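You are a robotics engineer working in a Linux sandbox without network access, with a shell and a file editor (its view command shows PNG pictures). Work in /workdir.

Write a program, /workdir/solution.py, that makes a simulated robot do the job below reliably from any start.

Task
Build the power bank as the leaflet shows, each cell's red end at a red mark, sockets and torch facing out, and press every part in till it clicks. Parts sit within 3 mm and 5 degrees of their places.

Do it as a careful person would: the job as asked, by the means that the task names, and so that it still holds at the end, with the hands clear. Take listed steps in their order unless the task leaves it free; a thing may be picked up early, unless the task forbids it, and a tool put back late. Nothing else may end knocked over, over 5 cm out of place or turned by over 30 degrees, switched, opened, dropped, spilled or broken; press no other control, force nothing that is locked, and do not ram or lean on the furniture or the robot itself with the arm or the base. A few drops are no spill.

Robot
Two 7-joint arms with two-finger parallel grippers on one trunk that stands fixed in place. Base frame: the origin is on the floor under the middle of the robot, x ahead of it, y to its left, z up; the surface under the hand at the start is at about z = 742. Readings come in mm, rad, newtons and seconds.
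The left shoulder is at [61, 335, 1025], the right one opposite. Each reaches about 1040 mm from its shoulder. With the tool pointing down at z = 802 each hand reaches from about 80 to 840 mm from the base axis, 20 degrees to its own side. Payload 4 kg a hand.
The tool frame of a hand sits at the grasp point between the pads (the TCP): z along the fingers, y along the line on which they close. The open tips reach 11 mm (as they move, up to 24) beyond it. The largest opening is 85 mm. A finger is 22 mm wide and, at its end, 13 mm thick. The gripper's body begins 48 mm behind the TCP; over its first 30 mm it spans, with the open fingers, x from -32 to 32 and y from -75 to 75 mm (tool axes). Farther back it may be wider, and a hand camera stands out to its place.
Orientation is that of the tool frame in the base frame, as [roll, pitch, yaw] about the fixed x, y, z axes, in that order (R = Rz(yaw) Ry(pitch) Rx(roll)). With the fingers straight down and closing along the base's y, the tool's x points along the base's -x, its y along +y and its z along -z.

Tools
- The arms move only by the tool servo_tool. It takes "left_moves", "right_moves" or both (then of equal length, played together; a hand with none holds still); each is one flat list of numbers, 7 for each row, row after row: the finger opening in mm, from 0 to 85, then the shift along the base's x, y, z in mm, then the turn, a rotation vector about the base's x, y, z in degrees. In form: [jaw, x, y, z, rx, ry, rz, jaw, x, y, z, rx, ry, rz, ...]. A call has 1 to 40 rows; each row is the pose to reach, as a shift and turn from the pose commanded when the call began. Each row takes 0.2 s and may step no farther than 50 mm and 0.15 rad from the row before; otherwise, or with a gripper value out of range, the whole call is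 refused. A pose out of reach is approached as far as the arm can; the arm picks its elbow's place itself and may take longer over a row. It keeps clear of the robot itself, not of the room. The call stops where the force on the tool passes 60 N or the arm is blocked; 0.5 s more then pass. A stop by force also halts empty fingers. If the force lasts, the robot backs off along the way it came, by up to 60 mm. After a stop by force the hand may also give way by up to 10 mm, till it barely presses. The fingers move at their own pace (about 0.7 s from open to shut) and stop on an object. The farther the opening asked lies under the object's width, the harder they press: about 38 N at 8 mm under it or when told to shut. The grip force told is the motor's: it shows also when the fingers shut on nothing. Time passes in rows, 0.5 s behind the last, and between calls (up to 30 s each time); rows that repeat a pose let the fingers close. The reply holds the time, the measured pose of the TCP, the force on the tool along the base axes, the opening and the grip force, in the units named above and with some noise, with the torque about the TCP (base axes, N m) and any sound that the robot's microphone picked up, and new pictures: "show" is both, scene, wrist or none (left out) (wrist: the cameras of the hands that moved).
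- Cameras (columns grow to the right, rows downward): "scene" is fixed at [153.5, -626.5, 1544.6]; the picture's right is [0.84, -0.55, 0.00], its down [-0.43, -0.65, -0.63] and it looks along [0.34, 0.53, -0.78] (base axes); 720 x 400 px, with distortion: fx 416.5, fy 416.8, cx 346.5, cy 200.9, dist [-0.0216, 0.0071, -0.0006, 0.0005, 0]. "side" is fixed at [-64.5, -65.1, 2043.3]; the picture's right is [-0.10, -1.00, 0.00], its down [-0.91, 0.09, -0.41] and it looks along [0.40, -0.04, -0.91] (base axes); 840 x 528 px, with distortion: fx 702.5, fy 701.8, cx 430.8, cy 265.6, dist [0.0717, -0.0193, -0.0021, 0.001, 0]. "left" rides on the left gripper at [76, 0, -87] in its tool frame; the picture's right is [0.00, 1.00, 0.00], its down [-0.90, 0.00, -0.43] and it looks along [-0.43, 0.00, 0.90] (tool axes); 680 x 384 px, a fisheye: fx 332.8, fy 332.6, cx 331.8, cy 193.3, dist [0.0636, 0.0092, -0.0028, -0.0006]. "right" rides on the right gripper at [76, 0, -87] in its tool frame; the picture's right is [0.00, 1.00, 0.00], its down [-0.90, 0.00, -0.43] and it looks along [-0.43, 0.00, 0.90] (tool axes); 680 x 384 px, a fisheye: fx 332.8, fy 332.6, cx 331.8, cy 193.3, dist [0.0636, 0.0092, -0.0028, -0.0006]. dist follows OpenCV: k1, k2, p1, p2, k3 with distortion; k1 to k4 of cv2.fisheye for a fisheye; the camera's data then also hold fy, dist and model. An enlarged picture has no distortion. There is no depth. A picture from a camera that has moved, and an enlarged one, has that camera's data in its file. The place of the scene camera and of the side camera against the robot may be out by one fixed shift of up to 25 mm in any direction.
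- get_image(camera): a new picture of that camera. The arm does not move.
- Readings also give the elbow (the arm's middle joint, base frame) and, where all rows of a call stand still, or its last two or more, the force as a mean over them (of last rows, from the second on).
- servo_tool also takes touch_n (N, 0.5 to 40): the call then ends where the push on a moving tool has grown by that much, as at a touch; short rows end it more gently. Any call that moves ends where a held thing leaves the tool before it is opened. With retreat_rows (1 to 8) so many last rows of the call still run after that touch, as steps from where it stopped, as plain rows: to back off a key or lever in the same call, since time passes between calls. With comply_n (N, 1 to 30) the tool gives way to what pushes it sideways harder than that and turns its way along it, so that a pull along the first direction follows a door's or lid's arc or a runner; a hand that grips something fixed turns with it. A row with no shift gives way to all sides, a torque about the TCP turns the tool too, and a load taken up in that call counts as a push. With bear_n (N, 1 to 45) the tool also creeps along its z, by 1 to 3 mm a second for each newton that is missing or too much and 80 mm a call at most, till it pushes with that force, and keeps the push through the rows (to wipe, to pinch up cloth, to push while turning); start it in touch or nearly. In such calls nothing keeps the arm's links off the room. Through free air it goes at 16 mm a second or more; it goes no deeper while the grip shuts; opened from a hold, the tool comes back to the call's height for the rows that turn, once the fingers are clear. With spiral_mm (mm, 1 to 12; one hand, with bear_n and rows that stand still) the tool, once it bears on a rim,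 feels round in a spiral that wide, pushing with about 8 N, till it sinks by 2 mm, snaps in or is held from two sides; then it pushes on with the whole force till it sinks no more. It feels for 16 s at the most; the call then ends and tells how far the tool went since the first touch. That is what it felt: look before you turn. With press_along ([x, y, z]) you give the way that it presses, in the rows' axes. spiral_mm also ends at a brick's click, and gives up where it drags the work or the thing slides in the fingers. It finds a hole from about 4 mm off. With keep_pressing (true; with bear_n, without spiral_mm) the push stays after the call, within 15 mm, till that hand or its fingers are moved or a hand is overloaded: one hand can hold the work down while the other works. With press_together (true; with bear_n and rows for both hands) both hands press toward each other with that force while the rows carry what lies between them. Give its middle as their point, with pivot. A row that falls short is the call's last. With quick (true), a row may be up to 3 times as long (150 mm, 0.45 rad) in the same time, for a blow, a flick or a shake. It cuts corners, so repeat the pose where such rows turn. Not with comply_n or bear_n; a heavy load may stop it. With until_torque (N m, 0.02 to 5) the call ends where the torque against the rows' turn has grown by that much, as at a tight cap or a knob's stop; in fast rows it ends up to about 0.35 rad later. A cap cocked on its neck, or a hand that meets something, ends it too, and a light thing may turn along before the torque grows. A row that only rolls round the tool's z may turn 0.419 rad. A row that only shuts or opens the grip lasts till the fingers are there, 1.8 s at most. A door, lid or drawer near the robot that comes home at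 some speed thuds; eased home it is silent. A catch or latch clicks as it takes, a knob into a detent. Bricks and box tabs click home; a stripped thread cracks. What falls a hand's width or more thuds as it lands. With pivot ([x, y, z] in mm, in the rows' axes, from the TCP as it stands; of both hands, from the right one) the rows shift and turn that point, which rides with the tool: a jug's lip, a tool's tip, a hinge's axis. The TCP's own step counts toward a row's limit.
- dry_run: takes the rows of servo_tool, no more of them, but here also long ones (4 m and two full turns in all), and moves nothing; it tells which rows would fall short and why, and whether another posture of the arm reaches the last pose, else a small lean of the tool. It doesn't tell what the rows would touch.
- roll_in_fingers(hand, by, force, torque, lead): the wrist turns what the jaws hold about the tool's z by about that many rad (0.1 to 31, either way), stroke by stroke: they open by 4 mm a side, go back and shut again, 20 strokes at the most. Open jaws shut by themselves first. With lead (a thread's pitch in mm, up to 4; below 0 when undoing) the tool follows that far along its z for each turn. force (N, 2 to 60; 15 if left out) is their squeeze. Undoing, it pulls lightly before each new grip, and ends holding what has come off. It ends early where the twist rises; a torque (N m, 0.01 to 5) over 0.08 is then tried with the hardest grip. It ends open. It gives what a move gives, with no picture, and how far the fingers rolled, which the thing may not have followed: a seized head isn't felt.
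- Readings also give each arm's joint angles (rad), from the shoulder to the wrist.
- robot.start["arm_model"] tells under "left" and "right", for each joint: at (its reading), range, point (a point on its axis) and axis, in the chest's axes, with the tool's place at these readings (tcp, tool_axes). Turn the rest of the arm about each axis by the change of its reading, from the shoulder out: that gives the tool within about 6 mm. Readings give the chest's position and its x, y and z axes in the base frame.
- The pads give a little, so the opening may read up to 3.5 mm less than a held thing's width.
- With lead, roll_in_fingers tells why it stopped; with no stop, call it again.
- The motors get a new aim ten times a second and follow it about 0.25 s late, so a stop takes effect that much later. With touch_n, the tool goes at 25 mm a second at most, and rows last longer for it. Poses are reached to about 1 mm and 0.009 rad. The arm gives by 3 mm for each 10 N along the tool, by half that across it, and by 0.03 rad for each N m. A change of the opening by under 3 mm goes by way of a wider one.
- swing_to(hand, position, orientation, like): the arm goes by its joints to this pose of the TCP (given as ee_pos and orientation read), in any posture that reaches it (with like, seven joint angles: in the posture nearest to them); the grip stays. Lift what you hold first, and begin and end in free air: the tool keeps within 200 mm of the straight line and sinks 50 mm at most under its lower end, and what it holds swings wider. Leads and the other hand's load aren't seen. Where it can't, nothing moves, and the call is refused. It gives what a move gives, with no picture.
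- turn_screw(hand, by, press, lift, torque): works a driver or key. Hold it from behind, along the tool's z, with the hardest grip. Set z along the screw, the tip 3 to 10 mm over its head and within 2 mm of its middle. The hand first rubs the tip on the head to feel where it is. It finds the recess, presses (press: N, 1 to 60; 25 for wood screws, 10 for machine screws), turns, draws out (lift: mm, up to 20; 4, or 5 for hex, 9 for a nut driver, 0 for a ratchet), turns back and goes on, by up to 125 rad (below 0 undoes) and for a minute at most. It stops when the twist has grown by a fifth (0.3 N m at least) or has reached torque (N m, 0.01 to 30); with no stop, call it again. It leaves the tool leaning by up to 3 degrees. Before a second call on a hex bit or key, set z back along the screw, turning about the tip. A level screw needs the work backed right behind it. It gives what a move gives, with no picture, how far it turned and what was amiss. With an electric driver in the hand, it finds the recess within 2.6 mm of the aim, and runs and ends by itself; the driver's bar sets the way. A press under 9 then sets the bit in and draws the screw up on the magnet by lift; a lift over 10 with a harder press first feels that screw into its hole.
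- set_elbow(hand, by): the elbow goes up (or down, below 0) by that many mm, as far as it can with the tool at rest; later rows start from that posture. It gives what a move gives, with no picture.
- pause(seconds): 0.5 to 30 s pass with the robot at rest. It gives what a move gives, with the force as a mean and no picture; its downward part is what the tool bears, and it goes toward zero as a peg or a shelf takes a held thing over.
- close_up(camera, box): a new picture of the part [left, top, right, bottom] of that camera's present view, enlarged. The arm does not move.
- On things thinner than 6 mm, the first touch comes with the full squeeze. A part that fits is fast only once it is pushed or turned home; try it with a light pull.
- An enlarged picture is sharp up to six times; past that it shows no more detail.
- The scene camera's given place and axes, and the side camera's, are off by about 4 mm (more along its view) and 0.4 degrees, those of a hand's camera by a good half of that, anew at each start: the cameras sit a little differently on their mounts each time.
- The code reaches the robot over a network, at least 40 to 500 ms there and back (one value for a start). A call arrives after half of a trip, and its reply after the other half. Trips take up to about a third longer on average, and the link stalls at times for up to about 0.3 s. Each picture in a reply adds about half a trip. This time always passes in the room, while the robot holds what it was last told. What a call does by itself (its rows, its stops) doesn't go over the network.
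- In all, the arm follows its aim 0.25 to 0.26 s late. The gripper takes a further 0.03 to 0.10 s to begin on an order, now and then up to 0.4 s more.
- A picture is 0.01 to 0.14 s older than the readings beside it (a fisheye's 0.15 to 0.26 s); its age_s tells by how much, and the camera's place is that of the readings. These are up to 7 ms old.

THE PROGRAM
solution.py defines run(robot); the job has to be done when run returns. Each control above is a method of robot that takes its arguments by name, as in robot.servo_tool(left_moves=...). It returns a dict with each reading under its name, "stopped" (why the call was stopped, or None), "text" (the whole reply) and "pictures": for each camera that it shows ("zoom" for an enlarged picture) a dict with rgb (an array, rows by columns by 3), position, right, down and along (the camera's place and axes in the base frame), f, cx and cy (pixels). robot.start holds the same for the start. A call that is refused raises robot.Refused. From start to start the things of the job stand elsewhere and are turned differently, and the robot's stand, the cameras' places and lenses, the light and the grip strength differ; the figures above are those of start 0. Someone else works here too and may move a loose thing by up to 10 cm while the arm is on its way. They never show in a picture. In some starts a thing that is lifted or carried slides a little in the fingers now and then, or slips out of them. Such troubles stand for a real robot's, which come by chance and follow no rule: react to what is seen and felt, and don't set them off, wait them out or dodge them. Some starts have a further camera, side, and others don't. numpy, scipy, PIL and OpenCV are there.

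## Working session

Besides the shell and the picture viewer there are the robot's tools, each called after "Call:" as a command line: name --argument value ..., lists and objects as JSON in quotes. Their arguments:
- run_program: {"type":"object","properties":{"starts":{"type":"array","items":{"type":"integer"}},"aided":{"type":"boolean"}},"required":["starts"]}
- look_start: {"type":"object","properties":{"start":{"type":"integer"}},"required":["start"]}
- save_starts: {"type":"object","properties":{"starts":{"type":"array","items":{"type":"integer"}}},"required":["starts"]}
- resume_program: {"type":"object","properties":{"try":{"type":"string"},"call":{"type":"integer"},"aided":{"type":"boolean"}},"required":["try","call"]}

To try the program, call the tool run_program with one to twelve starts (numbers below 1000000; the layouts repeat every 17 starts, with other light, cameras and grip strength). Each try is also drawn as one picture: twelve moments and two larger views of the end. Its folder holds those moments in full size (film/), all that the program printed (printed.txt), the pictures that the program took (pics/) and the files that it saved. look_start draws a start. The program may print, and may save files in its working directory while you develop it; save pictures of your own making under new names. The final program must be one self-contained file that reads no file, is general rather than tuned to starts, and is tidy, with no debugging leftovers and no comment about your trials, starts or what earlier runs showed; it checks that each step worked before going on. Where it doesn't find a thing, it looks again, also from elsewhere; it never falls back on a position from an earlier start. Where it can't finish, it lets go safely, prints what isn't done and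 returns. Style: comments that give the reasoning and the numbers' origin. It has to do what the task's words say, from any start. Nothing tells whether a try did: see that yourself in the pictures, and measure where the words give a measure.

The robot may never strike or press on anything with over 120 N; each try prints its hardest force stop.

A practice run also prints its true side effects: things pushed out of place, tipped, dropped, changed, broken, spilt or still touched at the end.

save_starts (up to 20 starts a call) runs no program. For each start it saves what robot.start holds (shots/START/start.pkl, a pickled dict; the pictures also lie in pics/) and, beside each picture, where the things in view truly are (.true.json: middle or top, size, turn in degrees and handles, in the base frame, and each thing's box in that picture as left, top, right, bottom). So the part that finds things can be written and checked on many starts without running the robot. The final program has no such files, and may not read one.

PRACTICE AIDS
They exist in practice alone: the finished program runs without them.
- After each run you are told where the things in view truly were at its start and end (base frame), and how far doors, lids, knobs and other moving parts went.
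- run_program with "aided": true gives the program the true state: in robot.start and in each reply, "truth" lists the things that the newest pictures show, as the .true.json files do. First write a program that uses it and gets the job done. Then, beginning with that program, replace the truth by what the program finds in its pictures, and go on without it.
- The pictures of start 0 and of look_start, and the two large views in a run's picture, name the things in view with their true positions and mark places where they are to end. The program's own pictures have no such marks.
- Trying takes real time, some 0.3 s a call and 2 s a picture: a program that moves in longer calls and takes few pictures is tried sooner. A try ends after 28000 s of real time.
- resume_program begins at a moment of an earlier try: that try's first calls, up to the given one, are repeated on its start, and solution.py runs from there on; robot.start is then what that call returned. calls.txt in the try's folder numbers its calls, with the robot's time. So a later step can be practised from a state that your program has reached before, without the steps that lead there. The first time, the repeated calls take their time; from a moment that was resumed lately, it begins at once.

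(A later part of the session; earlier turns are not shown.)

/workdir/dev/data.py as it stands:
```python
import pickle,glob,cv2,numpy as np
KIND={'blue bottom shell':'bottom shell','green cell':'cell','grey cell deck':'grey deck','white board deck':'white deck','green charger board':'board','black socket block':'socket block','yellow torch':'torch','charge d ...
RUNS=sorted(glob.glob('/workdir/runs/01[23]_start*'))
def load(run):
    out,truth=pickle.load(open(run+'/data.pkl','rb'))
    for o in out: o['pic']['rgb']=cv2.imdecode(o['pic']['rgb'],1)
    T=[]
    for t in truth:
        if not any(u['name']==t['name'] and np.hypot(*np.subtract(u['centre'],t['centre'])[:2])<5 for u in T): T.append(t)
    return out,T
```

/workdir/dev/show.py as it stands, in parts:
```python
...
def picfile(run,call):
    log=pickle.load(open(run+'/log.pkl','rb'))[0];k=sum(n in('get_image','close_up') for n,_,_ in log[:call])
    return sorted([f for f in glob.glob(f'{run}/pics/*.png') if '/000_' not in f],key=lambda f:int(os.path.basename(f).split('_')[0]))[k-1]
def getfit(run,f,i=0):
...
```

Call:
run_program --starts '[292,293,294,295,296,297,298,299,300,301,302,303]'

```text
start 292: the program ran to its end; ended at 1447 s after 711 calls; force stops 0; side effects: none; picture: runs/044_start292/film.png
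truly, at the start (base frame, mm): blue bottom shell middle [350.0, 23.0, 751.0], turned -98.0 degrees; green cell middle [330.0, 296.0, 755.0], turned -97.0 degrees; green cell middle [380.0, 290.0, 755.0], turned 83.0 degrees; green cell middle [444.0, 276.0, 758.0], turned 127.0 degrees; green cell middle [567.0, 181.0, 751.0], turned 32.0 degrees; grey cell deck middle [457.0, -2.0, 756.0], turned -111.0 degrees; green cell middle [319.0, 207.0, 755.0], turned -97.0 degrees; green cell middle [387.0, 180.0, 755.0], turned 58.0 degrees; green cell middle [443.0, 113.0, 751.0], turned -4.0 degrees; green cell middle [467.0, 187.0, 755.0], turned 83.0 degrees; white board deck middle [568.0, 28.0, 751.0], turned -91.0 degrees; green charger board middle [340.0, -303.0, 747.0], turned 9.0 degrees; black socket block middle [275.0, 90.0, 747.0], turned 127.0 degrees; yellow torch middle [409.0, -111.0, 748.0], turned 26.0 degrees; charge display middle [417.0, -248.0, 747.0], turned -151.0 degrees; blue top shell middle [641.0, -240.0, 751.0], turned 39.0 degrees
truly, at the end (base frame, mm): blue bottom shell middle [342.0, 26.0, 751.0], turned -98.0 degrees; green cell middle [349.0, -11.0, 776.0], turned -97.0 degrees; green cell middle [327.0, -8.0, 776.0], turned -98.0 degrees; green cell middle [358.0, 60.0, 776.0], turned -98.0 degrees; green cell middle [349.0, -11.0, 754.0], turned -97.0 degrees; grey cell deck middle [342.0, 26.0, 768.0], turned -97.0 degrees; green cell middle [358.0, 60.0, 754.0], turned -98.0 degrees; green cell middle [327.0, -8.0, 754.0], turned -98.0 degrees; green cell middle [336.0, 63.0, 754.0], turned -98.0 degrees; green cell middle [336.0, 63.0, 776.0], turned -98.0 degrees; white board deck middle [342.0, 26.0, 786.0], turned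 -97.0 degrees; green charger board middle [342.0, 26.0, 794.0], turned -97.0 degrees; black socket block middle [350.0, 85.0, 794.0], turned -98.0 degrees; yellow torch middle [335.0, -33.0, 795.0], turned -97.0 degrees; charge display middle [340.0, 8.0, 799.0], turned -97.0 degrees; blue top shell middle [342.0, 26.0, 799.0], turned -97.0 degrees
The power bank is built.

start 293: the program ran to its end; ended at 1424 s after 782 calls; force stops 0; side effects: none; picture: runs/044_start293/film.png
truly, at the start (base frame, mm): blue bottom shell middle [251.0, -150.0, 751.0], turned -81.0 degrees; green cell middle [241.0, 236.0, 753.0], turned 134.0 degrees; green cell middle [371.0, 404.0, 749.0], turned 138.0 degrees; green cell middle [394.0, 275.0, 755.0], turned 84.0 degrees; green cell middle [465.0, 312.0, 755.0], turned 163.0 degrees; grey cell deck middle [421.0, -7.0, 756.0], turned -92.0 degrees; green cell middle [259.0, 152.0, 755.0], turned -117.0 degrees; green cell middle [335.0, 191.0, 755.0], turned -96.0 degrees; green cell middle [384.0, 185.0, 755.0], turned -96.0 degrees; green cell middle [417.0, 128.0, 754.0], turned -91.0 degrees; white board deck middle [527.0, 11.0, 751.0], turned -87.0 degrees; green charger board middle [328.0, -319.0, 747.0], turned 103.0 degrees; black socket block middle [467.0, -388.0, 745.0], turned 113.0 degrees; yellow torch middle [325.0, -126.0, 748.0], turned 40.0 degrees; charge display middle [345.0, -18.0, 747.0], turned 59.0 degrees; blue top shell middle [437.0, -209.0, 752.0], turned 65.0 degrees
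truly, at the end (base frame, mm): blue bottom shell middle [245.0, -155.0, 751.0], turned -80.0 degrees; green cell middle [262.0, -188.0, 776.0], turned -80.0 degrees; green cell middle [228.0, -122.0, 776.0], turned -80.0 degrees; green cell middle [262.0, -188.0, 754.0], turned -80.0 degrees; green cell middle [240.0, -192.0, 776.0], turned -81.0 degrees; grey cell deck middle [245.0, -155.0, 768.0], turned -80.0 degrees; green cell middle [240.0, -192.0, 754.0], turned -80.0 degrees; green cell middle [228.0, -122.0, 754.0], turned -80.0 degrees; green cell middle [250.0, -118.0, 776.0], turned -80.0 degrees; green cell middle [250.0, -118.0, 754.0], turned -81.0 degrees; white board deck middle [245.0, -155.0, 786.0], turned -80.0 degrees; green charger board middle [245.0, -155.0, 794.0], turned -80.0 degrees; black socket block middle [235.0, -97.0, 794.0], turned -80.0 degrees; yellow torch middle [255.0, -214.0, 795.0], turned -81.0 degrees; charge display middle [248.0, -173.0, 799.0], turned -80.0 degrees; blue top shell middle [245.0, -155.0, 799.0], turned -80.0 degrees
Again, as the part slipped out of the fingers
Again, as the fingers met something beside the cell
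The power bank is built.

start 294: the program ran to its end; ended at 1469 s after 714 calls; force stops 0; side effects: none; picture: runs/044_start294/film.png
truly, at the start (base frame, mm): blue bottom shell middle [282.0, -20.0, 751.0], turned -99.0 degrees; green cell middle [255.0, 251.0, 756.0], turned 153.0 degrees; green cell middle [309.0, 363.0, 749.0], turned -10.0 degrees; green cell middle [358.0, 311.0, 755.0], turned -85.0 degrees; green cell middle [302.0, 409.0, 749.0], turned -145.0 degrees; grey cell deck middle [425.0, -63.0, 756.0], turned 84.0 degrees; green cell middle [280.0, 170.0, 755.0], turned -90.0 degrees; green cell middle [330.0, 170.0, 755.0], turned -90.0 degrees; green cell middle [380.0, 170.0, 755.0], turned -90.0 degrees; green cell middle [530.0, 97.0, 751.0], turned 178.0 degrees; white board deck middle [524.0, -10.0, 751.0], turned -98.0 degrees; green charger board middle [276.0, -187.0, 747.0], turned 15.0 degrees; black socket block middle [494.0, -391.0, 745.0], turned 52.0 degrees; yellow torch middle [412.0, -163.0, 748.0], turned -88.0 degrees; charge display middle [358.0, -334.0, 747.0], turned -20.0 degrees; blue top shell middle [484.0, -294.0, 752.0], turned -33.0 degrees
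truly, at the end (base frame, mm): blue bottom shell middle [277.0, -23.0, 751.0], turned -97.0 degrees; green cell middle [284.0, -59.0, 776.0], turned -97.0 degrees; green cell middle [271.0, 14.0, 776.0], turned -97.0 degrees; green cell middle [284.0, -59.0, 754.0], turned -98.0 degrees; green cell middle [293.0, 11.0, 776.0], turned -98.0 degrees; grey cell deck middle [277.0, -23.0, 768.0], turned -97.0 degrees; green cell middle [262.0, -57.0, 754.0], turned -97.0 degrees; green cell middle [293.0, 11.0, 754.0], turned -98.0 degrees; green cell middle [271.0, 14.0, 754.0], turned -97.0 degrees; green cell middle [262.0, -57.0, 776.0], turned -97.0 degrees; white board deck middle [277.0, -23.0, 786.0], turned -97.0 degrees; green charger board middle [277.0, -23.0, 794.0], turned -97.0 degrees; black socket block middle [284.0, 36.0, 794.0], turned -97.0 degrees; yellow torch middle [270.0, -82.0, 795.0], turned -97.0 degrees; charge display middle [275.0, -41.0, 799.0], turned -97.0 degrees; blue top shell middle [277.0, -23.0, 799.0], turned -97.0 degrees
The power bank is built.

start 295: the program ran to its end; ended at 1342 s after 744 calls; force stops 0; side effects: none; picture: runs/044_start295/film.png
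truly, at the start (base frame, mm): blue bottom shell middle [298.0, 46.0, 751.0], turned -95.0 degrees; green cell middle [324.0, 475.0, 749.0], turned -66.0 degrees; green cell middle [380.0, 392.0, 755.0], turned 90.0 degrees; green cell middle [436.0, 402.0, 755.0], turned 70.0 degrees; green cell middle [599.0, 399.0, 751.0], turned -142.0 degrees; grey cell deck middle [468.0, 128.0, 756.0], turned -80.0 degrees; green cell middle [282.0, 281.0, 753.0], turned -157.0 degrees; green cell middle [380.0, 270.0, 755.0], turned -90.0 degrees; green cell middle [432.0, 288.0, 757.0], turned 119.0 degrees; green cell middle [480.0, 270.0, 755.0], turned 90.0 degrees; white board deck middle [571.0, 194.0, 751.0], turned -96.0 degrees; green charger board middle [381.0, 156.0, 747.0], turned -102.0 degrees; black socket block middle [511.0, -50.0, 747.0], turned 13.0 degrees; yellow torch middle [384.0, 1.0, 748.0], turned -103.0 degrees; charge display middle [355.0, -76.0, 747.0], turned -166.0 degrees; blue top shell middle [431.0, -188.0, 752.0], turned 121.0 degrees
truly, at the end (base frame, mm): blue bottom shell middle [295.0, 44.0, 751.0], turned -92.0 degrees; green cell middle [307.0, 79.0, 776.0], turned -91.0 degrees; green cell middle [305.0, 8.0, 754.0], turned -92.0 degrees; green cell middle [285.0, 79.0, 776.0], turned -92.0 degrees; green cell middle [305.0, 8.0, 776.0], turned -92.0 degrees; grey cell deck middle [295.0, 44.0, 768.0], turned -92.0 degrees; green cell middle [282.0, 8.0, 776.0], turned -92.0 degrees; green cell middle [282.0, 8.0, 754.0], turned -92.0 degrees; green cell middle [285.0, 79.0, 754.0], turned -92.0 degrees; green cell middle [307.0, 79.0, 754.0], turned -92.0 degrees; white board deck middle [295.0, 44.0, 786.0], turned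 -92.0 degrees; green charger board middle [295.0, 44.0, 794.0], turned -92.0 degrees; black socket block middle [297.0, 103.0, 794.0], turned -92.0 degrees; yellow torch middle [293.0, -16.0, 795.0], turned -92.0 degrees; charge display middle [294.0, 26.0, 799.0], turned -92.0 degrees; blue top shell middle [295.0, 44.0, 799.0], turned -92.0 degrees
Again, as the white deck is not where it was
The power bank is built.

start 296: the program ran to its end; ended at 1573 s after 757 calls; force stops 0; side effects: none; picture: runs/044_start296/film.png
truly, at the start (base frame, mm): blue bottom shell middle [320.0, -58.0, 751.0], turned -94.0 degrees; green cell middle [253.0, 221.0, 751.0], turned -48.0 degrees; green cell middle [393.0, 235.0, 755.0], turned 86.0 degrees; green cell middle [443.0, 232.0, 755.0], turned 86.0 degrees; green cell middle [461.0, 188.0, 755.0], turned -7.0 degrees; grey cell deck middle [405.0, -165.0, 756.0], turned 85.0 degrees; green cell middle [225.0, -58.0, 751.0], turned 134.0 degrees; green cell middle [371.0, 165.0, 757.0], turned -52.0 degrees; green cell middle [334.0, 64.0, 751.0], turned 0.0 degrees; green cell middle [519.0, 84.0, 751.0], turned -170.0 degrees; white board deck middle [521.0, -76.0, 751.0], turned -97.0 degrees; green charger board middle [378.0, -305.0, 747.0], turned -154.0 degrees; black socket block middle [302.0, -428.0, 745.0], turned 116.0 degrees; yellow torch middle [392.0, -43.0, 748.0], turned 104.0 degrees; charge display middle [315.0, -218.0, 747.0], turned 157.0 degrees; blue top shell middle [505.0, -298.0, 752.0], turned -95.0 degrees
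truly, at the end (base frame, mm): blue bottom shell middle [310.0, -59.0, 751.0], turned -94.0 degrees; green cell middle [296.0, -93.0, 776.0], turned -94.0 degrees; green cell middle [296.0, -93.0, 754.0], turned -95.0 degrees; green cell middle [301.0, -22.0, 776.0], turned -95.0 degrees; green cell middle [323.0, -24.0, 776.0], turned -95.0 degrees; grey cell deck middle [310.0, -59.0, 768.0], turned -94.0 degrees; green cell middle [324.0, -24.0, 754.0], turned -95.0 degrees; green cell middle [318.0, -95.0, 754.0], turned -94.0 degrees; green cell middle [301.0, -22.0, 754.0], turned -95.0 degrees; green cell middle [318.0, -95.0, 776.0], turned -94.0 degrees; white board deck middle [310.0, -59.0, 786.0], turned -94.0 degrees; green charger board middle [310.0, -59.0, 794.0], turned -94.0 degrees; black socket block middle [314.0, 0.0, 794.0], turned -95.0 degrees; yellow torch middle [305.0, -119.0, 795.0], turned -94.0 degrees; charge display middle [308.0, -77.0, 799.0], turned -94.0 degrees; blue top shell middle [310.0, -59.0, 799.0], turned -95.0 degrees
Again, as the part slipped out of the fingers
The power bank is built.

start 297: the program ran to its end; ended at 1495 s after 769 calls; force stops 0; side effects: none; picture: runs/044_start297/film.png
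truly, at the start (base frame, mm): blue bottom shell middle [260.0, 44.0, 751.0], turned -100.0 degrees; green cell middle [234.0, 424.0, 749.0], turned 72.0 degrees; green cell middle [313.0, 302.0, 755.0], turned 85.0 degrees; green cell middle [381.0, 421.0, 749.0], turned -7.0 degrees; green cell middle [546.0, 409.0, 750.0], turned 54.0 degrees; grey cell deck middle [396.0, 50.0, 756.0], turned -97.0 degrees; green cell middle [255.0, 217.0, 755.0], turned -95.0 degrees; green cell middle [305.0, 212.0, 755.0], turned -95.0 degrees; green cell middle [356.0, 240.0, 757.0], turned 122.0 degrees; green cell middle [536.0, 226.0, 751.0], turned -125.0 degrees; white board deck middle [520.0, 76.0, 751.0], turned -94.0 degrees; green charger board middle [264.0, -115.0, 747.0], turned -30.0 degrees; black socket block middle [276.0, -218.0, 747.0], turned -81.0 degrees; yellow torch middle [432.0, -73.0, 748.0], turned -120.0 degrees; charge display middle [385.0, -149.0, 747.0], turned 162.0 degrees; blue top shell middle [507.0, -146.0, 752.0], turned -91.0 degrees
truly, at the end (base frame, mm): blue bottom shell middle [255.0, 44.0, 751.0], turned -100.0 degrees; green cell middle [260.0, 7.0, 776.0], turned -100.0 degrees; green cell middle [238.0, 11.0, 754.0], turned -100.0 degrees; green cell middle [260.0, 7.0, 754.0], turned -100.0 degrees; grey cell deck middle [255.0, 44.0, 768.0], turned -100.0 degrees; green cell middle [272.0, 77.0, 776.0], turned -100.0 degrees; green cell middle [250.0, 81.0, 754.0], turned -100.0 degrees; green cell middle [272.0, 77.0, 754.0], turned -100.0 degrees; green cell middle [250.0, 81.0, 776.0], turned -100.0 degrees; white board deck middle [255.0, 44.0, 786.0], turned -100.0 degrees; green charger board middle [255.0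, 44.0, 794.0], turned -100.0 degrees; black socket block middle [265.0, 102.0, 794.0], turned -99.0 degrees; yellow torch middle [245.0, -15.0, 795.0], turned -99.0 degrees; charge display middle [252.0, 26.0, 799.0], turned -99.0 degrees; blue top shell middle [255.0, 44.0, 799.0], turned -100.0 degrees; orange button middle [260.0, 73.0, 809.0], turned 111.0 degrees
Again, as the part slipped out of the fingers
The power bank is built.

start 298: the program ran to its end; ended at 1324 s after 779 calls; force stops 0; side effects: none; picture: runs/044_start298/film.png
truly, at the start (base frame, mm): blue bottom shell middle [356.0, -22.0, 751.0], turned -72.0 degrees; green cell middle [291.0, 313.0, 755.0], turned 94.0 degrees; green cell middle [344.0, 272.0, 757.0], turned 61.0 degrees; green cell middle [416.0, 284.0, 755.0], turned 93.0 degrees; green cell middle [591.0, 232.0, 751.0], turned 169.0 degrees; grey cell deck middle [554.0, -102.0, 756.0], turned -155.0 degrees; green cell middle [282.0, 107.0, 751.0], turned -166.0 degrees; green cell middle [371.0, 191.0, 755.0], turned -87.0 degrees; green cell middle [421.0, 194.0, 755.0], turned -87.0 degrees; green cell middle [438.0, 69.0, 751.0], turned 80.0 degrees; white board deck middle [586.0, 65.0, 751.0], turned -62.0 degrees; green charger board middle [346.0, -395.0, 745.0], turned -18.0 degrees; black socket block middle [563.0, -218.0, 747.0], turned -173.0 degrees; yellow torch middle [372.0, -215.0, 748.0], turned -5.0 degrees; charge display middle [457.0, -6.0, 747.0], turned 145.0 degrees; blue top shell middle [536.0, -335.0, 752.0], turned -150.0 degrees
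truly, at the end (base frame, mm): blue bottom shell middle [351.0, -24.0, 751.0], turned -71.0 degrees; green cell middle [353.0, -61.0, 776.0], turned -71.0 degrees; green cell middle [374.0, -54.0, 754.0], turned -71.0 degrees; green cell middle [329.0, 6.0, 776.0], turned -71.0 degrees; green cell middle [374.0, -54.0, 776.0], turned -70.0 degrees; grey cell deck middle [351.0, -24.0, 768.0], turned -71.0 degrees; green cell middle [353.0, -61.0, 754.0], turned -71.0 degrees; green cell middle [350.0, 13.0, 754.0], turned -71.0 degrees; green cell middle [329.0, 6.0, 754.0], turned -71.0 degrees; green cell middle [350.0, 13.0, 776.0], turned -70.0 degrees; white board deck middle [351.0, -24.0, 786.0], turned -70.0 degrees; green charger board middle [351.0, -24.0, 794.0], turned -70.0 degrees; black socket block middle [332.0, 32.0, 794.0], turned -71.0 degrees; yellow torch middle [371.0, -80.0, 795.0], turned -71.0 degrees; charge display middle [357.0, -41.0, 799.0], turned -70.0 degrees; blue top shell middle [351.0, -24.0, 799.0], turned -71.0 degrees
Again, as the cell is not where it was
The power bank is built.

start 299: the program ran to its end; ended at 1296 s after 730 calls; force stops 0; side effects: none; picture: runs/044_start299/film.png
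truly, at the start (base frame, mm): blue bottom shell middle [326.0, 0.0, 751.0], turned -94.0 degrees; green cell middle [228.0, 314.0, 751.0], turned 91.0 degrees; green cell middle [330.0, 260.0, 755.0], turned 90.0 degrees; green cell middle [402.0, 286.0, 755.0], turned 84.0 degrees; green cell middle [491.0, 230.0, 751.0], turned -39.0 degrees; grey cell deck middle [407.0, 3.0, 756.0], turned -89.0 degrees; green cell middle [241.0, 18.0, 751.0], turned -10.0 degrees; green cell middle [305.0, 96.0, 751.0], turned 155.0 degrees; green cell middle [380.0, 170.0, 755.0], turned -90.0 degrees; green cell middle [430.0, 170.0, 755.0], turned 90.0 degrees; white board deck middle [538.0, 49.0, 751.0], turned -91.0 degrees; green charger board middle [315.0, -257.0, 747.0], turned 138.0 degrees; black socket block middle [462.0, -392.0, 745.0], turned 125.0 degrees; yellow torch middle [299.0, -144.0, 748.0], turned 17.0 degrees; charge display middle [299.0, -342.0, 747.0], turned -137.0 degrees; blue top shell middle [512.0, -184.0, 752.0], turned -102.0 degrees
truly, at the end (base frame, mm): blue bottom shell middle [315.0, -3.0, 751.0], turned -94.0 degrees; green cell middle [324.0, -39.0, 776.0], turned -93.0 degrees; green cell middle [323.0, -39.0, 754.0], turned -93.0 degrees; green cell middle [306.0, 33.0, 776.0], turned -93.0 degrees; green cell middle [328.0, 32.0, 776.0], turned -93.0 degrees; grey cell deck middle [315.0, -3.0, 768.0], turned -94.0 degrees; green cell middle [306.0, 33.0, 754.0], turned -94.0 degrees; green cell middle [301.0, -37.0, 776.0], turned -93.0 degrees; green cell middle [328.0, 32.0, 754.0], turned -95.0 degrees; green cell middle [301.0, -37.0, 754.0], turned -93.0 degrees; white board deck middle [315.0, -3.0, 786.0],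 turned -94.0 degrees; green charger board middle [315.0, -3.0, 794.0], turned -94.0 degrees; black socket block middle [318.0, 56.0, 794.0], turned -94.0 degrees; yellow torch middle [311.0, -63.0, 795.0], turned -94.0 degrees; charge display middle [313.0, -21.0, 799.0], turned -93.0 degrees; blue top shell middle [315.0, -3.0, 799.0], turned -94.0 degrees
Again, as the cell is not where it was
The power bank is built.

start 300: the program ran to its end; ended at 1394 s after 699 calls; force stops 0; side effects: none; picture: runs/044_start300/film.png
truly, at the start (base frame, mm): blue bottom shell middle [392.0, 18.0, 751.0], turned 159.0 degrees; green cell middle [354.0, 315.0, 755.0], turned -15.0 degrees; green cell middle [428.0, 267.0, 755.0], turned 87.0 degrees; green cell middle [496.0, 274.0, 757.0], turned 120.0 degrees; green cell middle [625.0, 149.0, 751.0], turned -154.0 degrees; grey cell deck middle [510.0, -10.0, 756.0], turned -90.0 degrees; green cell middle [343.0, 163.0, 755.0], turned -133.0 degrees; green cell middle [415.0, 188.0, 758.0], turned -110.0 degrees; green cell middle [474.0, 175.0, 755.0], turned -93.0 degrees; green cell middle [585.0, 123.0, 751.0], turned 110.0 degrees; white board deck middle [620.0, -117.0, 751.0], turned 96.0 degrees; green charger board middle [370.0, -116.0, 747.0], turned -90.0 degrees; black socket block middle [656.0, 49.0, 747.0], turned 63.0 degrees; yellow torch middle [376.0, -287.0, 748.0], turned 86.0 degrees; charge display middle [353.0, -427.0, 745.0], turned -68.0 degrees; blue top shell middle [458.0, -283.0, 752.0], turned 68.0 degrees
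truly, at the end (base frame, mm): blue bottom shell middle [400.0, 25.0, 751.0], turned 159.0 degrees; green cell middle [362.0, 28.0, 776.0], turned 159.0 degrees; green cell middle [370.0, 48.0, 754.0], turned 159.0 degrees; green cell middle [437.0, 23.0, 776.0], turned 158.0 degrees; green cell middle [429.0, 2.0, 776.0], turned 160.0 degrees; grey cell deck middle [400.0, 25.0, 768.0], turned 159.0 degrees; green cell middle [437.0, 23.0, 754.0], turned 159.0 degrees; green cell middle [429.0, 2.0, 754.0], turned 158.0 degrees; green cell middle [362.0, 28.0, 754.0], turned 160.0 degrees; green cell middle [370.0, 48.0, 776.0], turned 159.0 degrees; white board deck middle [400.0, 25.0, 786.0], turned 159.0 degrees; green charger board middle [400.0, 25.0, 794.0], turned 159.0 degrees; black socket block middle [455.0, 4.0, 794.0], turned 159.0 degrees; yellow torch middle [343.0, 47.0, 795.0], turned 162.0 degrees; charge display middle [383.0, 32.0, 799.0], turned 159.0 degrees; blue top shell middle [400.0, 25.0, 799.0], turned 159.0 degrees
The power bank is built.

start 301: the program ran to its end; ended at 1407 s after 786 calls; force stops 0; side effects: none; picture: runs/044_start301/film.png
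truly, at the start (base frame, mm): blue bottom shell middle [406.0, 22.0, 751.0], turned -75.0 degrees; green cell middle [397.0, 347.0, 755.0], turned 96.0 degrees; green cell middle [424.0, 363.0, 755.0], turned 85.0 degrees; green cell middle [473.0, 358.0, 755.0], turned 84.0 degrees; green cell middle [603.0, 252.0, 751.0], turned -88.0 degrees; grey cell deck middle [518.0, 72.0, 756.0], turned -98.0 degrees; green cell middle [375.0, 140.0, 751.0], turned -18.0 degrees; green cell middle [437.0, 230.0, 755.0], turned 78.0 degrees; green cell middle [465.0, 269.0, 755.0], turned -96.0 degrees; green cell middle [587.0, 215.0, 751.0], turned 108.0 degrees; white board deck middle [634.0, 81.0, 751.0], turned -104.0 degrees; green charger board middle [562.0, -312.0, 747.0], turned -64.0 degrees; black socket block middle [443.0, -111.0, 747.0], turned 173.0 degrees; yellow torch middle [373.0, -184.0, 748.0], turned -64.0 degrees; charge display middle [389.0, -233.0, 747.0], turned -10.0 degrees; blue top shell middle [591.0, -179.0, 752.0], turned -54.0 degrees
truly, at the end (base frame, mm): blue bottom shell middle [401.0, 18.0, 751.0], turned -74.0 degrees; green cell middle [400.0, -19.0, 776.0], turned -74.0 degrees; green cell middle [422.0, -13.0, 776.0], turned -75.0 degrees; green cell middle [402.0, 55.0, 754.0], turned -74.0 degrees; green cell middle [381.0, 49.0, 776.0], turned -75.0 degrees; grey cell deck middle [401.0, 18.0, 768.0], turned -74.0 degrees; green cell middle [381.0, 49.0, 754.0], turned -74.0 degrees; green cell middle [400.0, -19.0, 754.0], turned -74.0 degrees; green cell middle [422.0, -13.0, 754.0], turned -74.0 degrees; green cell middle [402.0, 55.0, 776.0], turned -75.0 degrees; white board deck middle [401.0, 18.0, 786.0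], turned -74.0 degrees; green charger board middle [401.0, 18.0, 794.0], turned -75.0 degrees; black socket block middle [385.0, 75.0, 794.0], turned -74.0 degrees; yellow torch middle [417.0, -40.0, 795.0], turned -75.0 degrees; charge display middle [406.0, 1.0, 799.0], turned -75.0 degrees; blue top shell middle [401.0, 18.0, 799.0], turned -74.0 degrees
Again, as the part slipped out of the fingers
Again, as the part slipped out of the fingers
Again, as the part slipped out of the fingers
The power bank is built.

start 302: the program ran to its end; ended at 1625 s after 815 calls; force stops 0; side effects: none; picture: runs/044_start302/film.png
truly, at the start (base frame, mm): blue bottom shell middle [324.0, -35.0, 751.0], turned 10.0 degrees; green cell middle [347.0, 275.0, 755.0], turned -85.0 degrees; green cell middle [397.0, 279.0, 755.0], turned 95.0 degrees; green cell middle [458.0, 284.0, 758.0], turned 26.0 degrees; green cell middle [606.0, 149.0, 751.0], turned -104.0 degrees; grey cell deck middle [445.0, -17.0, 756.0], turned -89.0 degrees; green cell middle [291.0, 186.0, 751.0], turned 90.0 degrees; green cell middle [384.0, 156.0, 755.0], turned 95.0 degrees; green cell middle [501.0, 215.0, 758.0], turned -16.0 degrees; green cell middle [513.0, 98.0, 751.0], turned 155.0 degrees; white board deck middle [595.0, 12.0, 751.0], turned -91.0 degrees; green charger board middle [482.0, -245.0, 747.0], turned 178.0 degrees; black socket block middle [371.0, -319.0, 747.0], turned -137.0 degrees; yellow torch middle [317.0, -138.0, 748.0], turned 55.0 degrees; charge display middle [383.0, -372.0, 746.0], turned 136.0 degrees; blue top shell middle [541.0, -163.0, 752.0], turned -172.0 degrees
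truly, at the end (base frame, mm): blue bottom shell middle [325.0, -43.0, 751.0], turned 9.0 degrees; green cell middle [362.0, -48.0, 754.0], turned 8.0 degrees; green cell middle [288.0, -37.0, 776.0], turned 8.0 degrees; green cell middle [292.0, -59.0, 776.0], turned 9.0 degrees; green cell middle [358.0, -26.0, 776.0], turned 8.0 degrees; grey cell deck middle [325.0, -43.0, 768.0], turned 9.0 degrees; green cell middle [358.0, -26.0, 754.0], turned 9.0 degrees; green cell middle [288.0, -37.0, 754.0], turned 9.0 degrees; green cell middle [362.0, -48.0, 776.0], turned 8.0 degrees; green cell middle [292.0, -59.0, 754.0], turned 9.0 degrees; white board deck middle [325.0, -43.0, 786.0], turned 9.0 degrees; green charger board middle [325.0, -43.0, 794.0], turned 9.0 degrees; black socket block middle [267.0, -52.0, 794.0], turned 9.0 degrees; yellow torch middle [384.0, -34.0, 795.0], turned 8.0 degrees; charge display middle [343.0, -40.0, 799.0], turned 9.0 degrees; blue top shell middle [325.0, -43.0, 799.0], turned 9.0 degrees
Again, as the cell has not clicked in
Again, as the part slipped out of the fingers
Again, as the board is not where it was
The power bank is built.

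start 303: the program ran to its end; ended at 1440 s after 804 calls; force stops 0; side effects: none; picture: runs/044_start303/film.png
truly, at the start (base frame, mm): blue bottom shell middle [397.0, -96.0, 751.0], turned -95.0 degrees; green cell middle [334.0, 234.0, 753.0], turned 164.0 degrees; green cell middle [466.0, 323.0, 749.0], turned 6.0 degrees; green cell middle [480.0, 210.0, 755.0], turned 90.0 degrees; green cell middle [552.0, 265.0, 754.0], turned -136.0 degrees; grey cell deck middle [664.0, 135.0, 756.0], turned -104.0 degrees; green cell middle [346.0, 134.0, 754.0], turned 57.0 degrees; green cell middle [430.0, 120.0, 755.0], turned -90.0 degrees; green cell middle [480.0, 120.0, 755.0], turned -90.0 degrees; green cell middle [597.0, 59.0, 751.0], turned 52.0 degrees; white board deck middle [635.0, -67.0, 751.0], turned -88.0 degrees; green charger board middle [597.0, -392.0, 747.0], turned 156.0 degrees; black socket block middle [439.0, 11.0, 747.0], turned -64.0 degrees; yellow torch middle [558.0, -122.0, 748.0], turned 170.0 degrees; charge display middle [553.0, -322.0, 747.0], turned 20.0 degrees; blue top shell middle [417.0, -268.0, 752.0], turned 177.0 degrees
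truly, at the end (base frame, mm): blue bottom shell middle [389.0, -98.0, 751.0], turned -95.0 degrees; green cell middle [398.0, -134.0, 776.0], turned -95.0 degrees; green cell middle [403.0, -63.0, 776.0], turned -94.0 degrees; green cell middle [398.0, -134.0, 754.0], turned -95.0 degrees; green cell middle [381.0, -61.0, 776.0], turned -94.0 degrees; grey cell deck middle [389.0, -98.0, 768.0], turned -95.0 degrees; green cell middle [381.0, -61.0, 754.0], turned -94.0 degrees; green cell middle [403.0, -63.0, 754.0], turned -94.0 degrees; green cell middle [376.0, -132.0, 776.0], turned -94.0 degrees; green cell middle [376.0, -132.0, 754.0], turned -94.0 degrees; white board deck middle [389.0, -98.0, 786.0], turned -94.0 degrees; green charger board middle [389.0, -98.0, 794.0], turned -95.0 degrees; black socket block middle [394.0, -39.0, 794.0], turned -94.0 degrees; yellow torch middle [385.0, -157.0, 795.0], turned -94.0 degrees; charge display middle [388.0, -116.0, 799.0], turned -94.0 degrees; blue top shell middle [389.0, -98.0, 799.0], turned -95.0 degrees
Again, as the views of the bottom shell disagree
Again, as the part slipped out of the fingers
The power bank is built.
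```

```bash
cd /workdir && ls runs | tail -15 && ls runs/044_start292 runs/044_start292/film && wc -l solution.py && cat dev/lib.py | head -60
```

```text
043_start289
043_start290
043_start291
044_start292
044_start293
044_start294
044_start295
044_start296
044_start297
044_start298
044_start299
044_start300
044_start301
044_start302
044_start303
runs/044_start292:
calls.txt
film
film.png
pics
printed.txt
solution.py

runs/044_start292/film:
00_0s.png
01_46s.png
02_104s.png
03_156s.png
04_225s.png
05_352s.png
06_488s.png
07_755s.png
08_885s.png
09_1044s.png
10_1289s.png
11_1447s.png
1783 solution.py
import sys,glob,os
sys.path[:0]=['/workdir/dev']
from data import *
np.set_printoptions(precision=2,suppress=True,linewidth=170)
for _f in sorted(glob.glob('/workdir/src/*.py')): exec(compile(open(_f).read(),_f,'exec'))
def truepose(t):
    k=KIND[t['name']]
    return k,flat(t['centre'][0],t['centre'][1],t['centre'][2]-9.2 if k=='cell' else t['foot_top_z'][0],t['yaw'])
X0=np.array([[0,-.902,-.431,75.75],[1,0,0,0],[0,-.431,.902,-87.1],[0,0,0,1]]);X0[:3,:3]=Rotation.from_matrix(X0[:3,:3]).as_matrix()
def pic(o,mount=X0):
    p=Picture(o['pic'],o['tool']@mount,[(gripper(o['jaw']),o['tool'])],1);p.tool=o['tool'];return p
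def overlay(p,bodies,reach=1.2,scale=1):
    im=np.ascontiguousarray(p.data['rgb'].copy());im=cv2.resize(im,None,fx=scale,fy=scale)
    P,A,F,C=p.edges(*bodies[0],reach,bodies[1:])
    for u,f,c in zip((p.project(P)+.5)*scale-.5,F,C):
        col=(0,255,0) if c>.3 and abs(f)<.3 else (255,255,0) if c>.3 and abs(f)<.6 else (255,0,255) if c>.3 else (0,255,255)
        cv2.circle(im,(int(u[0]*8),int(u[1]*8)),12,col,-1,cv2.LINE_AA,3)
    return im
def mont(ims,cols,out='tmp/a.png',size=None):
    if size: ims=[cv2.resize(i,(size,int(size*i.shape[0]/i.shape[1])),interpolation=cv2.INTER_AREA) for i in ims]
    h=max(i.shape[0] for i in ims);w=max(i.shape[1] for i in ims)
    im=np.zeros((h*((len(ims)+cols-1)//cols),w*cols,3),np.uint8)
    for k,i in enumerate(ims): im[h*(k//cols):h*(k//cols)+i.shape[0],w*(k%cols):w*(k%cols)+i.shape[1]]=i
    cv2.imwrite(out,im[...,::-1])
```

```bash
cd /workdir && cmp solution.py runs/044_start292/solution.py && echo same; python -c "
from PIL import Image
import glob
for f in sorted(glob.glob('runs/044_start*/film.png')): print(f, Image.open(f).size)
print(Image.open('runs/044_start292/film/11_1447s.png').size)
"; for d in runs/044_start*; do echo == $d; cat $d/printed.txt | head -30; done
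```

```text
same
runs/044_start292/film.png (1280, 1000)
runs/044_start293/film.png (1280, 1000)
runs/044_start294/film.png (1280, 1000)
runs/044_start295/film.png (1280, 1000)
runs/044_start296/film.png (1280, 1000)
runs/044_start297/film.png (1280, 1000)
runs/044_start298/film.png (1280, 1000)
runs/044_start299/film.png (1280, 1000)
runs/044_start300/film.png (1280, 1000)
runs/044_start301/film.png (1280, 1000)
runs/044_start302/film.png (1280, 1000)
runs/044_start303/film.png (1280, 1000)
(640, 400)
== runs/044_start292
The power bank is built.
== runs/044_start293
Again, as the part slipped out of the fingers
Again, as the fingers met something beside the cell
The power bank is built.
== runs/044_start294
The power bank is built.
== runs/044_start295
Again, as the white deck is not where it was
The power bank is built.
== runs/044_start296
Again, as the part slipped out of the fingers
The power bank is built.
== runs/044_start297
Again, as the part slipped out of the fingers
The power bank is built.
== runs/044_start298
Again, as the cell is not where it was
The power bank is built.
== runs/044_start299
Again, as the cell is not where it was
The power bank is built.
== runs/044_start300
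The power bank is built.
== runs/044_start301
Again, as the part slipped out of the fingers
Again, as the part slipped out of the fingers
Again, as the part slipped out of the fingers
The power bank is built.
== runs/044_start302
Again, as the cell has not clicked in
Again, as the part slipped out of the fingers
Again, as the board is not where it was
The power bank is built.
== runs/044_start303
Again, as the views of the bottom shell disagree
Again, as the part slipped out of the fingers
The power bank is built.
```

View /workdir/runs/044_start292/film.png

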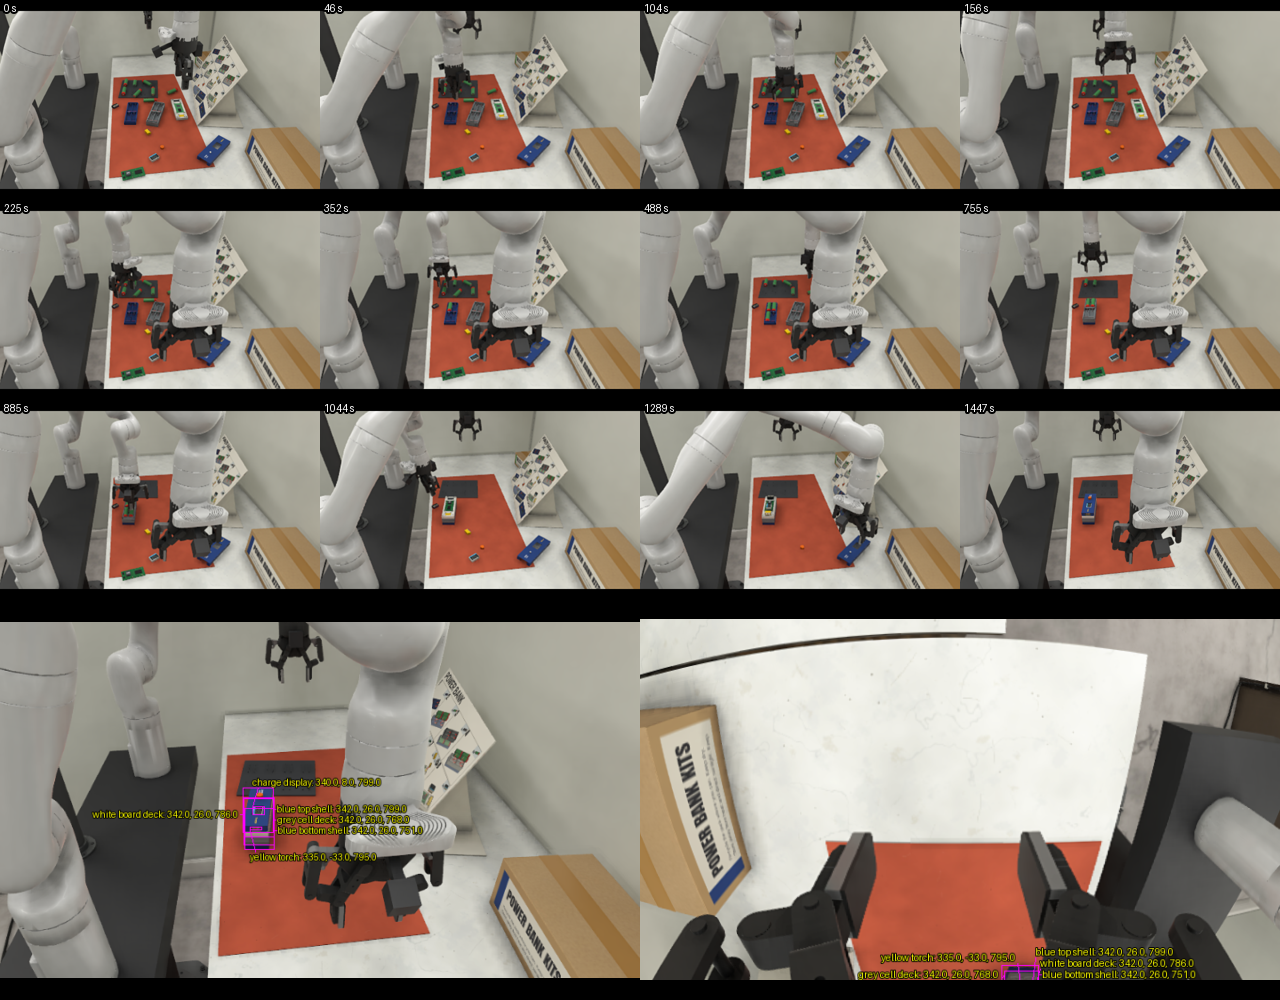

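```bash
cd /workdir && for d in runs/044_start29{2,3,7}; do echo == $d; ls $d/pics | tail -8; tail -14 $d/calls.txt | cut -c1-220; done; grep -n "def run" -A75 solution.py | tail -110
```

```text
== runs/044_start292
742_zoom.json
742_zoom.png
745_zoom.json
745_zoom.png
747_zoom.json
747_zoom.png
769_zoom.json
769_zoom.png
698 1421.4 s servo_tool
699 1422.8 s servo_tool
700 1424.2 s servo_tool
701 1425.6 s servo_tool
702 1427.0 s servo_tool
703 1428.5 s servo_tool
704 1429.9 s servo_tool
705 1431.5 s servo_tool
706 1433.5 s servo_tool
707 1434.8 s pause
708 1436.1 s pause
709 1436.4 s close_up
710 1445.8 s servo_tool
711 1447.0 s servo_tool
== runs/044_start293
818_zoom.json
818_zoom.png
821_zoom.json
821_zoom.png
823_zoom.json
823_zoom.png
841_zoom.json
841_zoom.png
769 1395.4 s servo_tool
770 1396.6 s servo_tool
771 1397.8 s servo_tool
772 1399.0 s servo_tool
773 1400.4 s servo_tool
774 1402.8 s servo_tool
775 1408.0 s servo_tool
776 1409.4 s servo_tool
777 1411.2 s servo_tool
778 1412.2 s pause
779 1413.3 s pause
780 1413.4 s close_up
781 1422.5 s servo_tool
782 1424.1 s servo_tool
== runs/044_start297
810_zoom.json
810_zoom.png
814_zoom.json
814_zoom.png
816_zoom.json
816_zoom.png
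827_zoom.json
827_zoom.png
756 1459.7 s servo_tool
757 1461.6 s servo_tool
758 1462.9 s servo_tool
759 1464.5 s servo_tool
760 1469.3 s servo_tool
761 1475.2 s servo_tool
762 1476.8 s servo_tool
763 1478.8 s servo_tool
764 1480.0 s pause
765 1481.3 s pause
766 1481.6 s close_up
767 1491.0 s servo_tool
768 1492.8 s servo_tool
769 1494.5 s set_elbow
1773:def run(robot):
1774-    job = Job(robot)
1775-    try:
1776-        job.prepare()
1777-        job.build()
1778-        print(f'All parts are in, but {job.given_up} did not stay fast.' if job.given_up
1779-              else 'The power bank is built.')
1780-    except (Trouble, Failure) as cause:
1781-        print(f'Stopped, as {cause}. Not put in:', ', '.join(kind for kind, _ in job.table.todo))
1782-    finally:
1783-        job.withdraw()
```

```bash
cd /workdir && python - <<'E'
import sys;sys.path.insert(0,'dev')
import glob,cv2,numpy as np
ims=[]
for d in sorted(glob.glob('runs/044_start*')):
    f=sorted(glob.glob(d+'/pics/*.png'),key=lambda s:int(s.split('/')[-1].split('_')[0]))[-1]
    im=cv2.imread(f);im=cv2.resize(im,(480,int(480*im.shape[0]/im.shape[1])),interpolation=cv2.INTER_AREA)
    cv2.putText(im,d[-3:],(5,22),0,.8,(0,255,255),2);ims.append(im)
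h=max(i.shape[0] for i in ims)
M=np.zeros((h*3,480*4,3),np.uint8)
for k,i in enumerate(ims): M[h*(k//4):h*(k//4)+i.shape[0],480*(k%4):480*(k%4)+480]=i
cv2.imwrite('tmp/last.png',M);print(M.shape)
ims=[]
for d in sorted(glob.glob('runs/044_start*')):
    im=cv2.imread(sorted(glob.glob(d+'/film/11_*'))[0]);im=cv2.resize(im,(480,300),interpolation=cv2.INTER_AREA)
    cv2.putText(im,d[-3:],(5,22),0,.8,(0,255,255),2);ims.append(im)
M=np.vstack([np.hstack(ims[i:i+4]) for i in (0,4,8)]);cv2.imwrite('tmp/end.png',M)
E
```

```text
(1440, 1920, 3)
```

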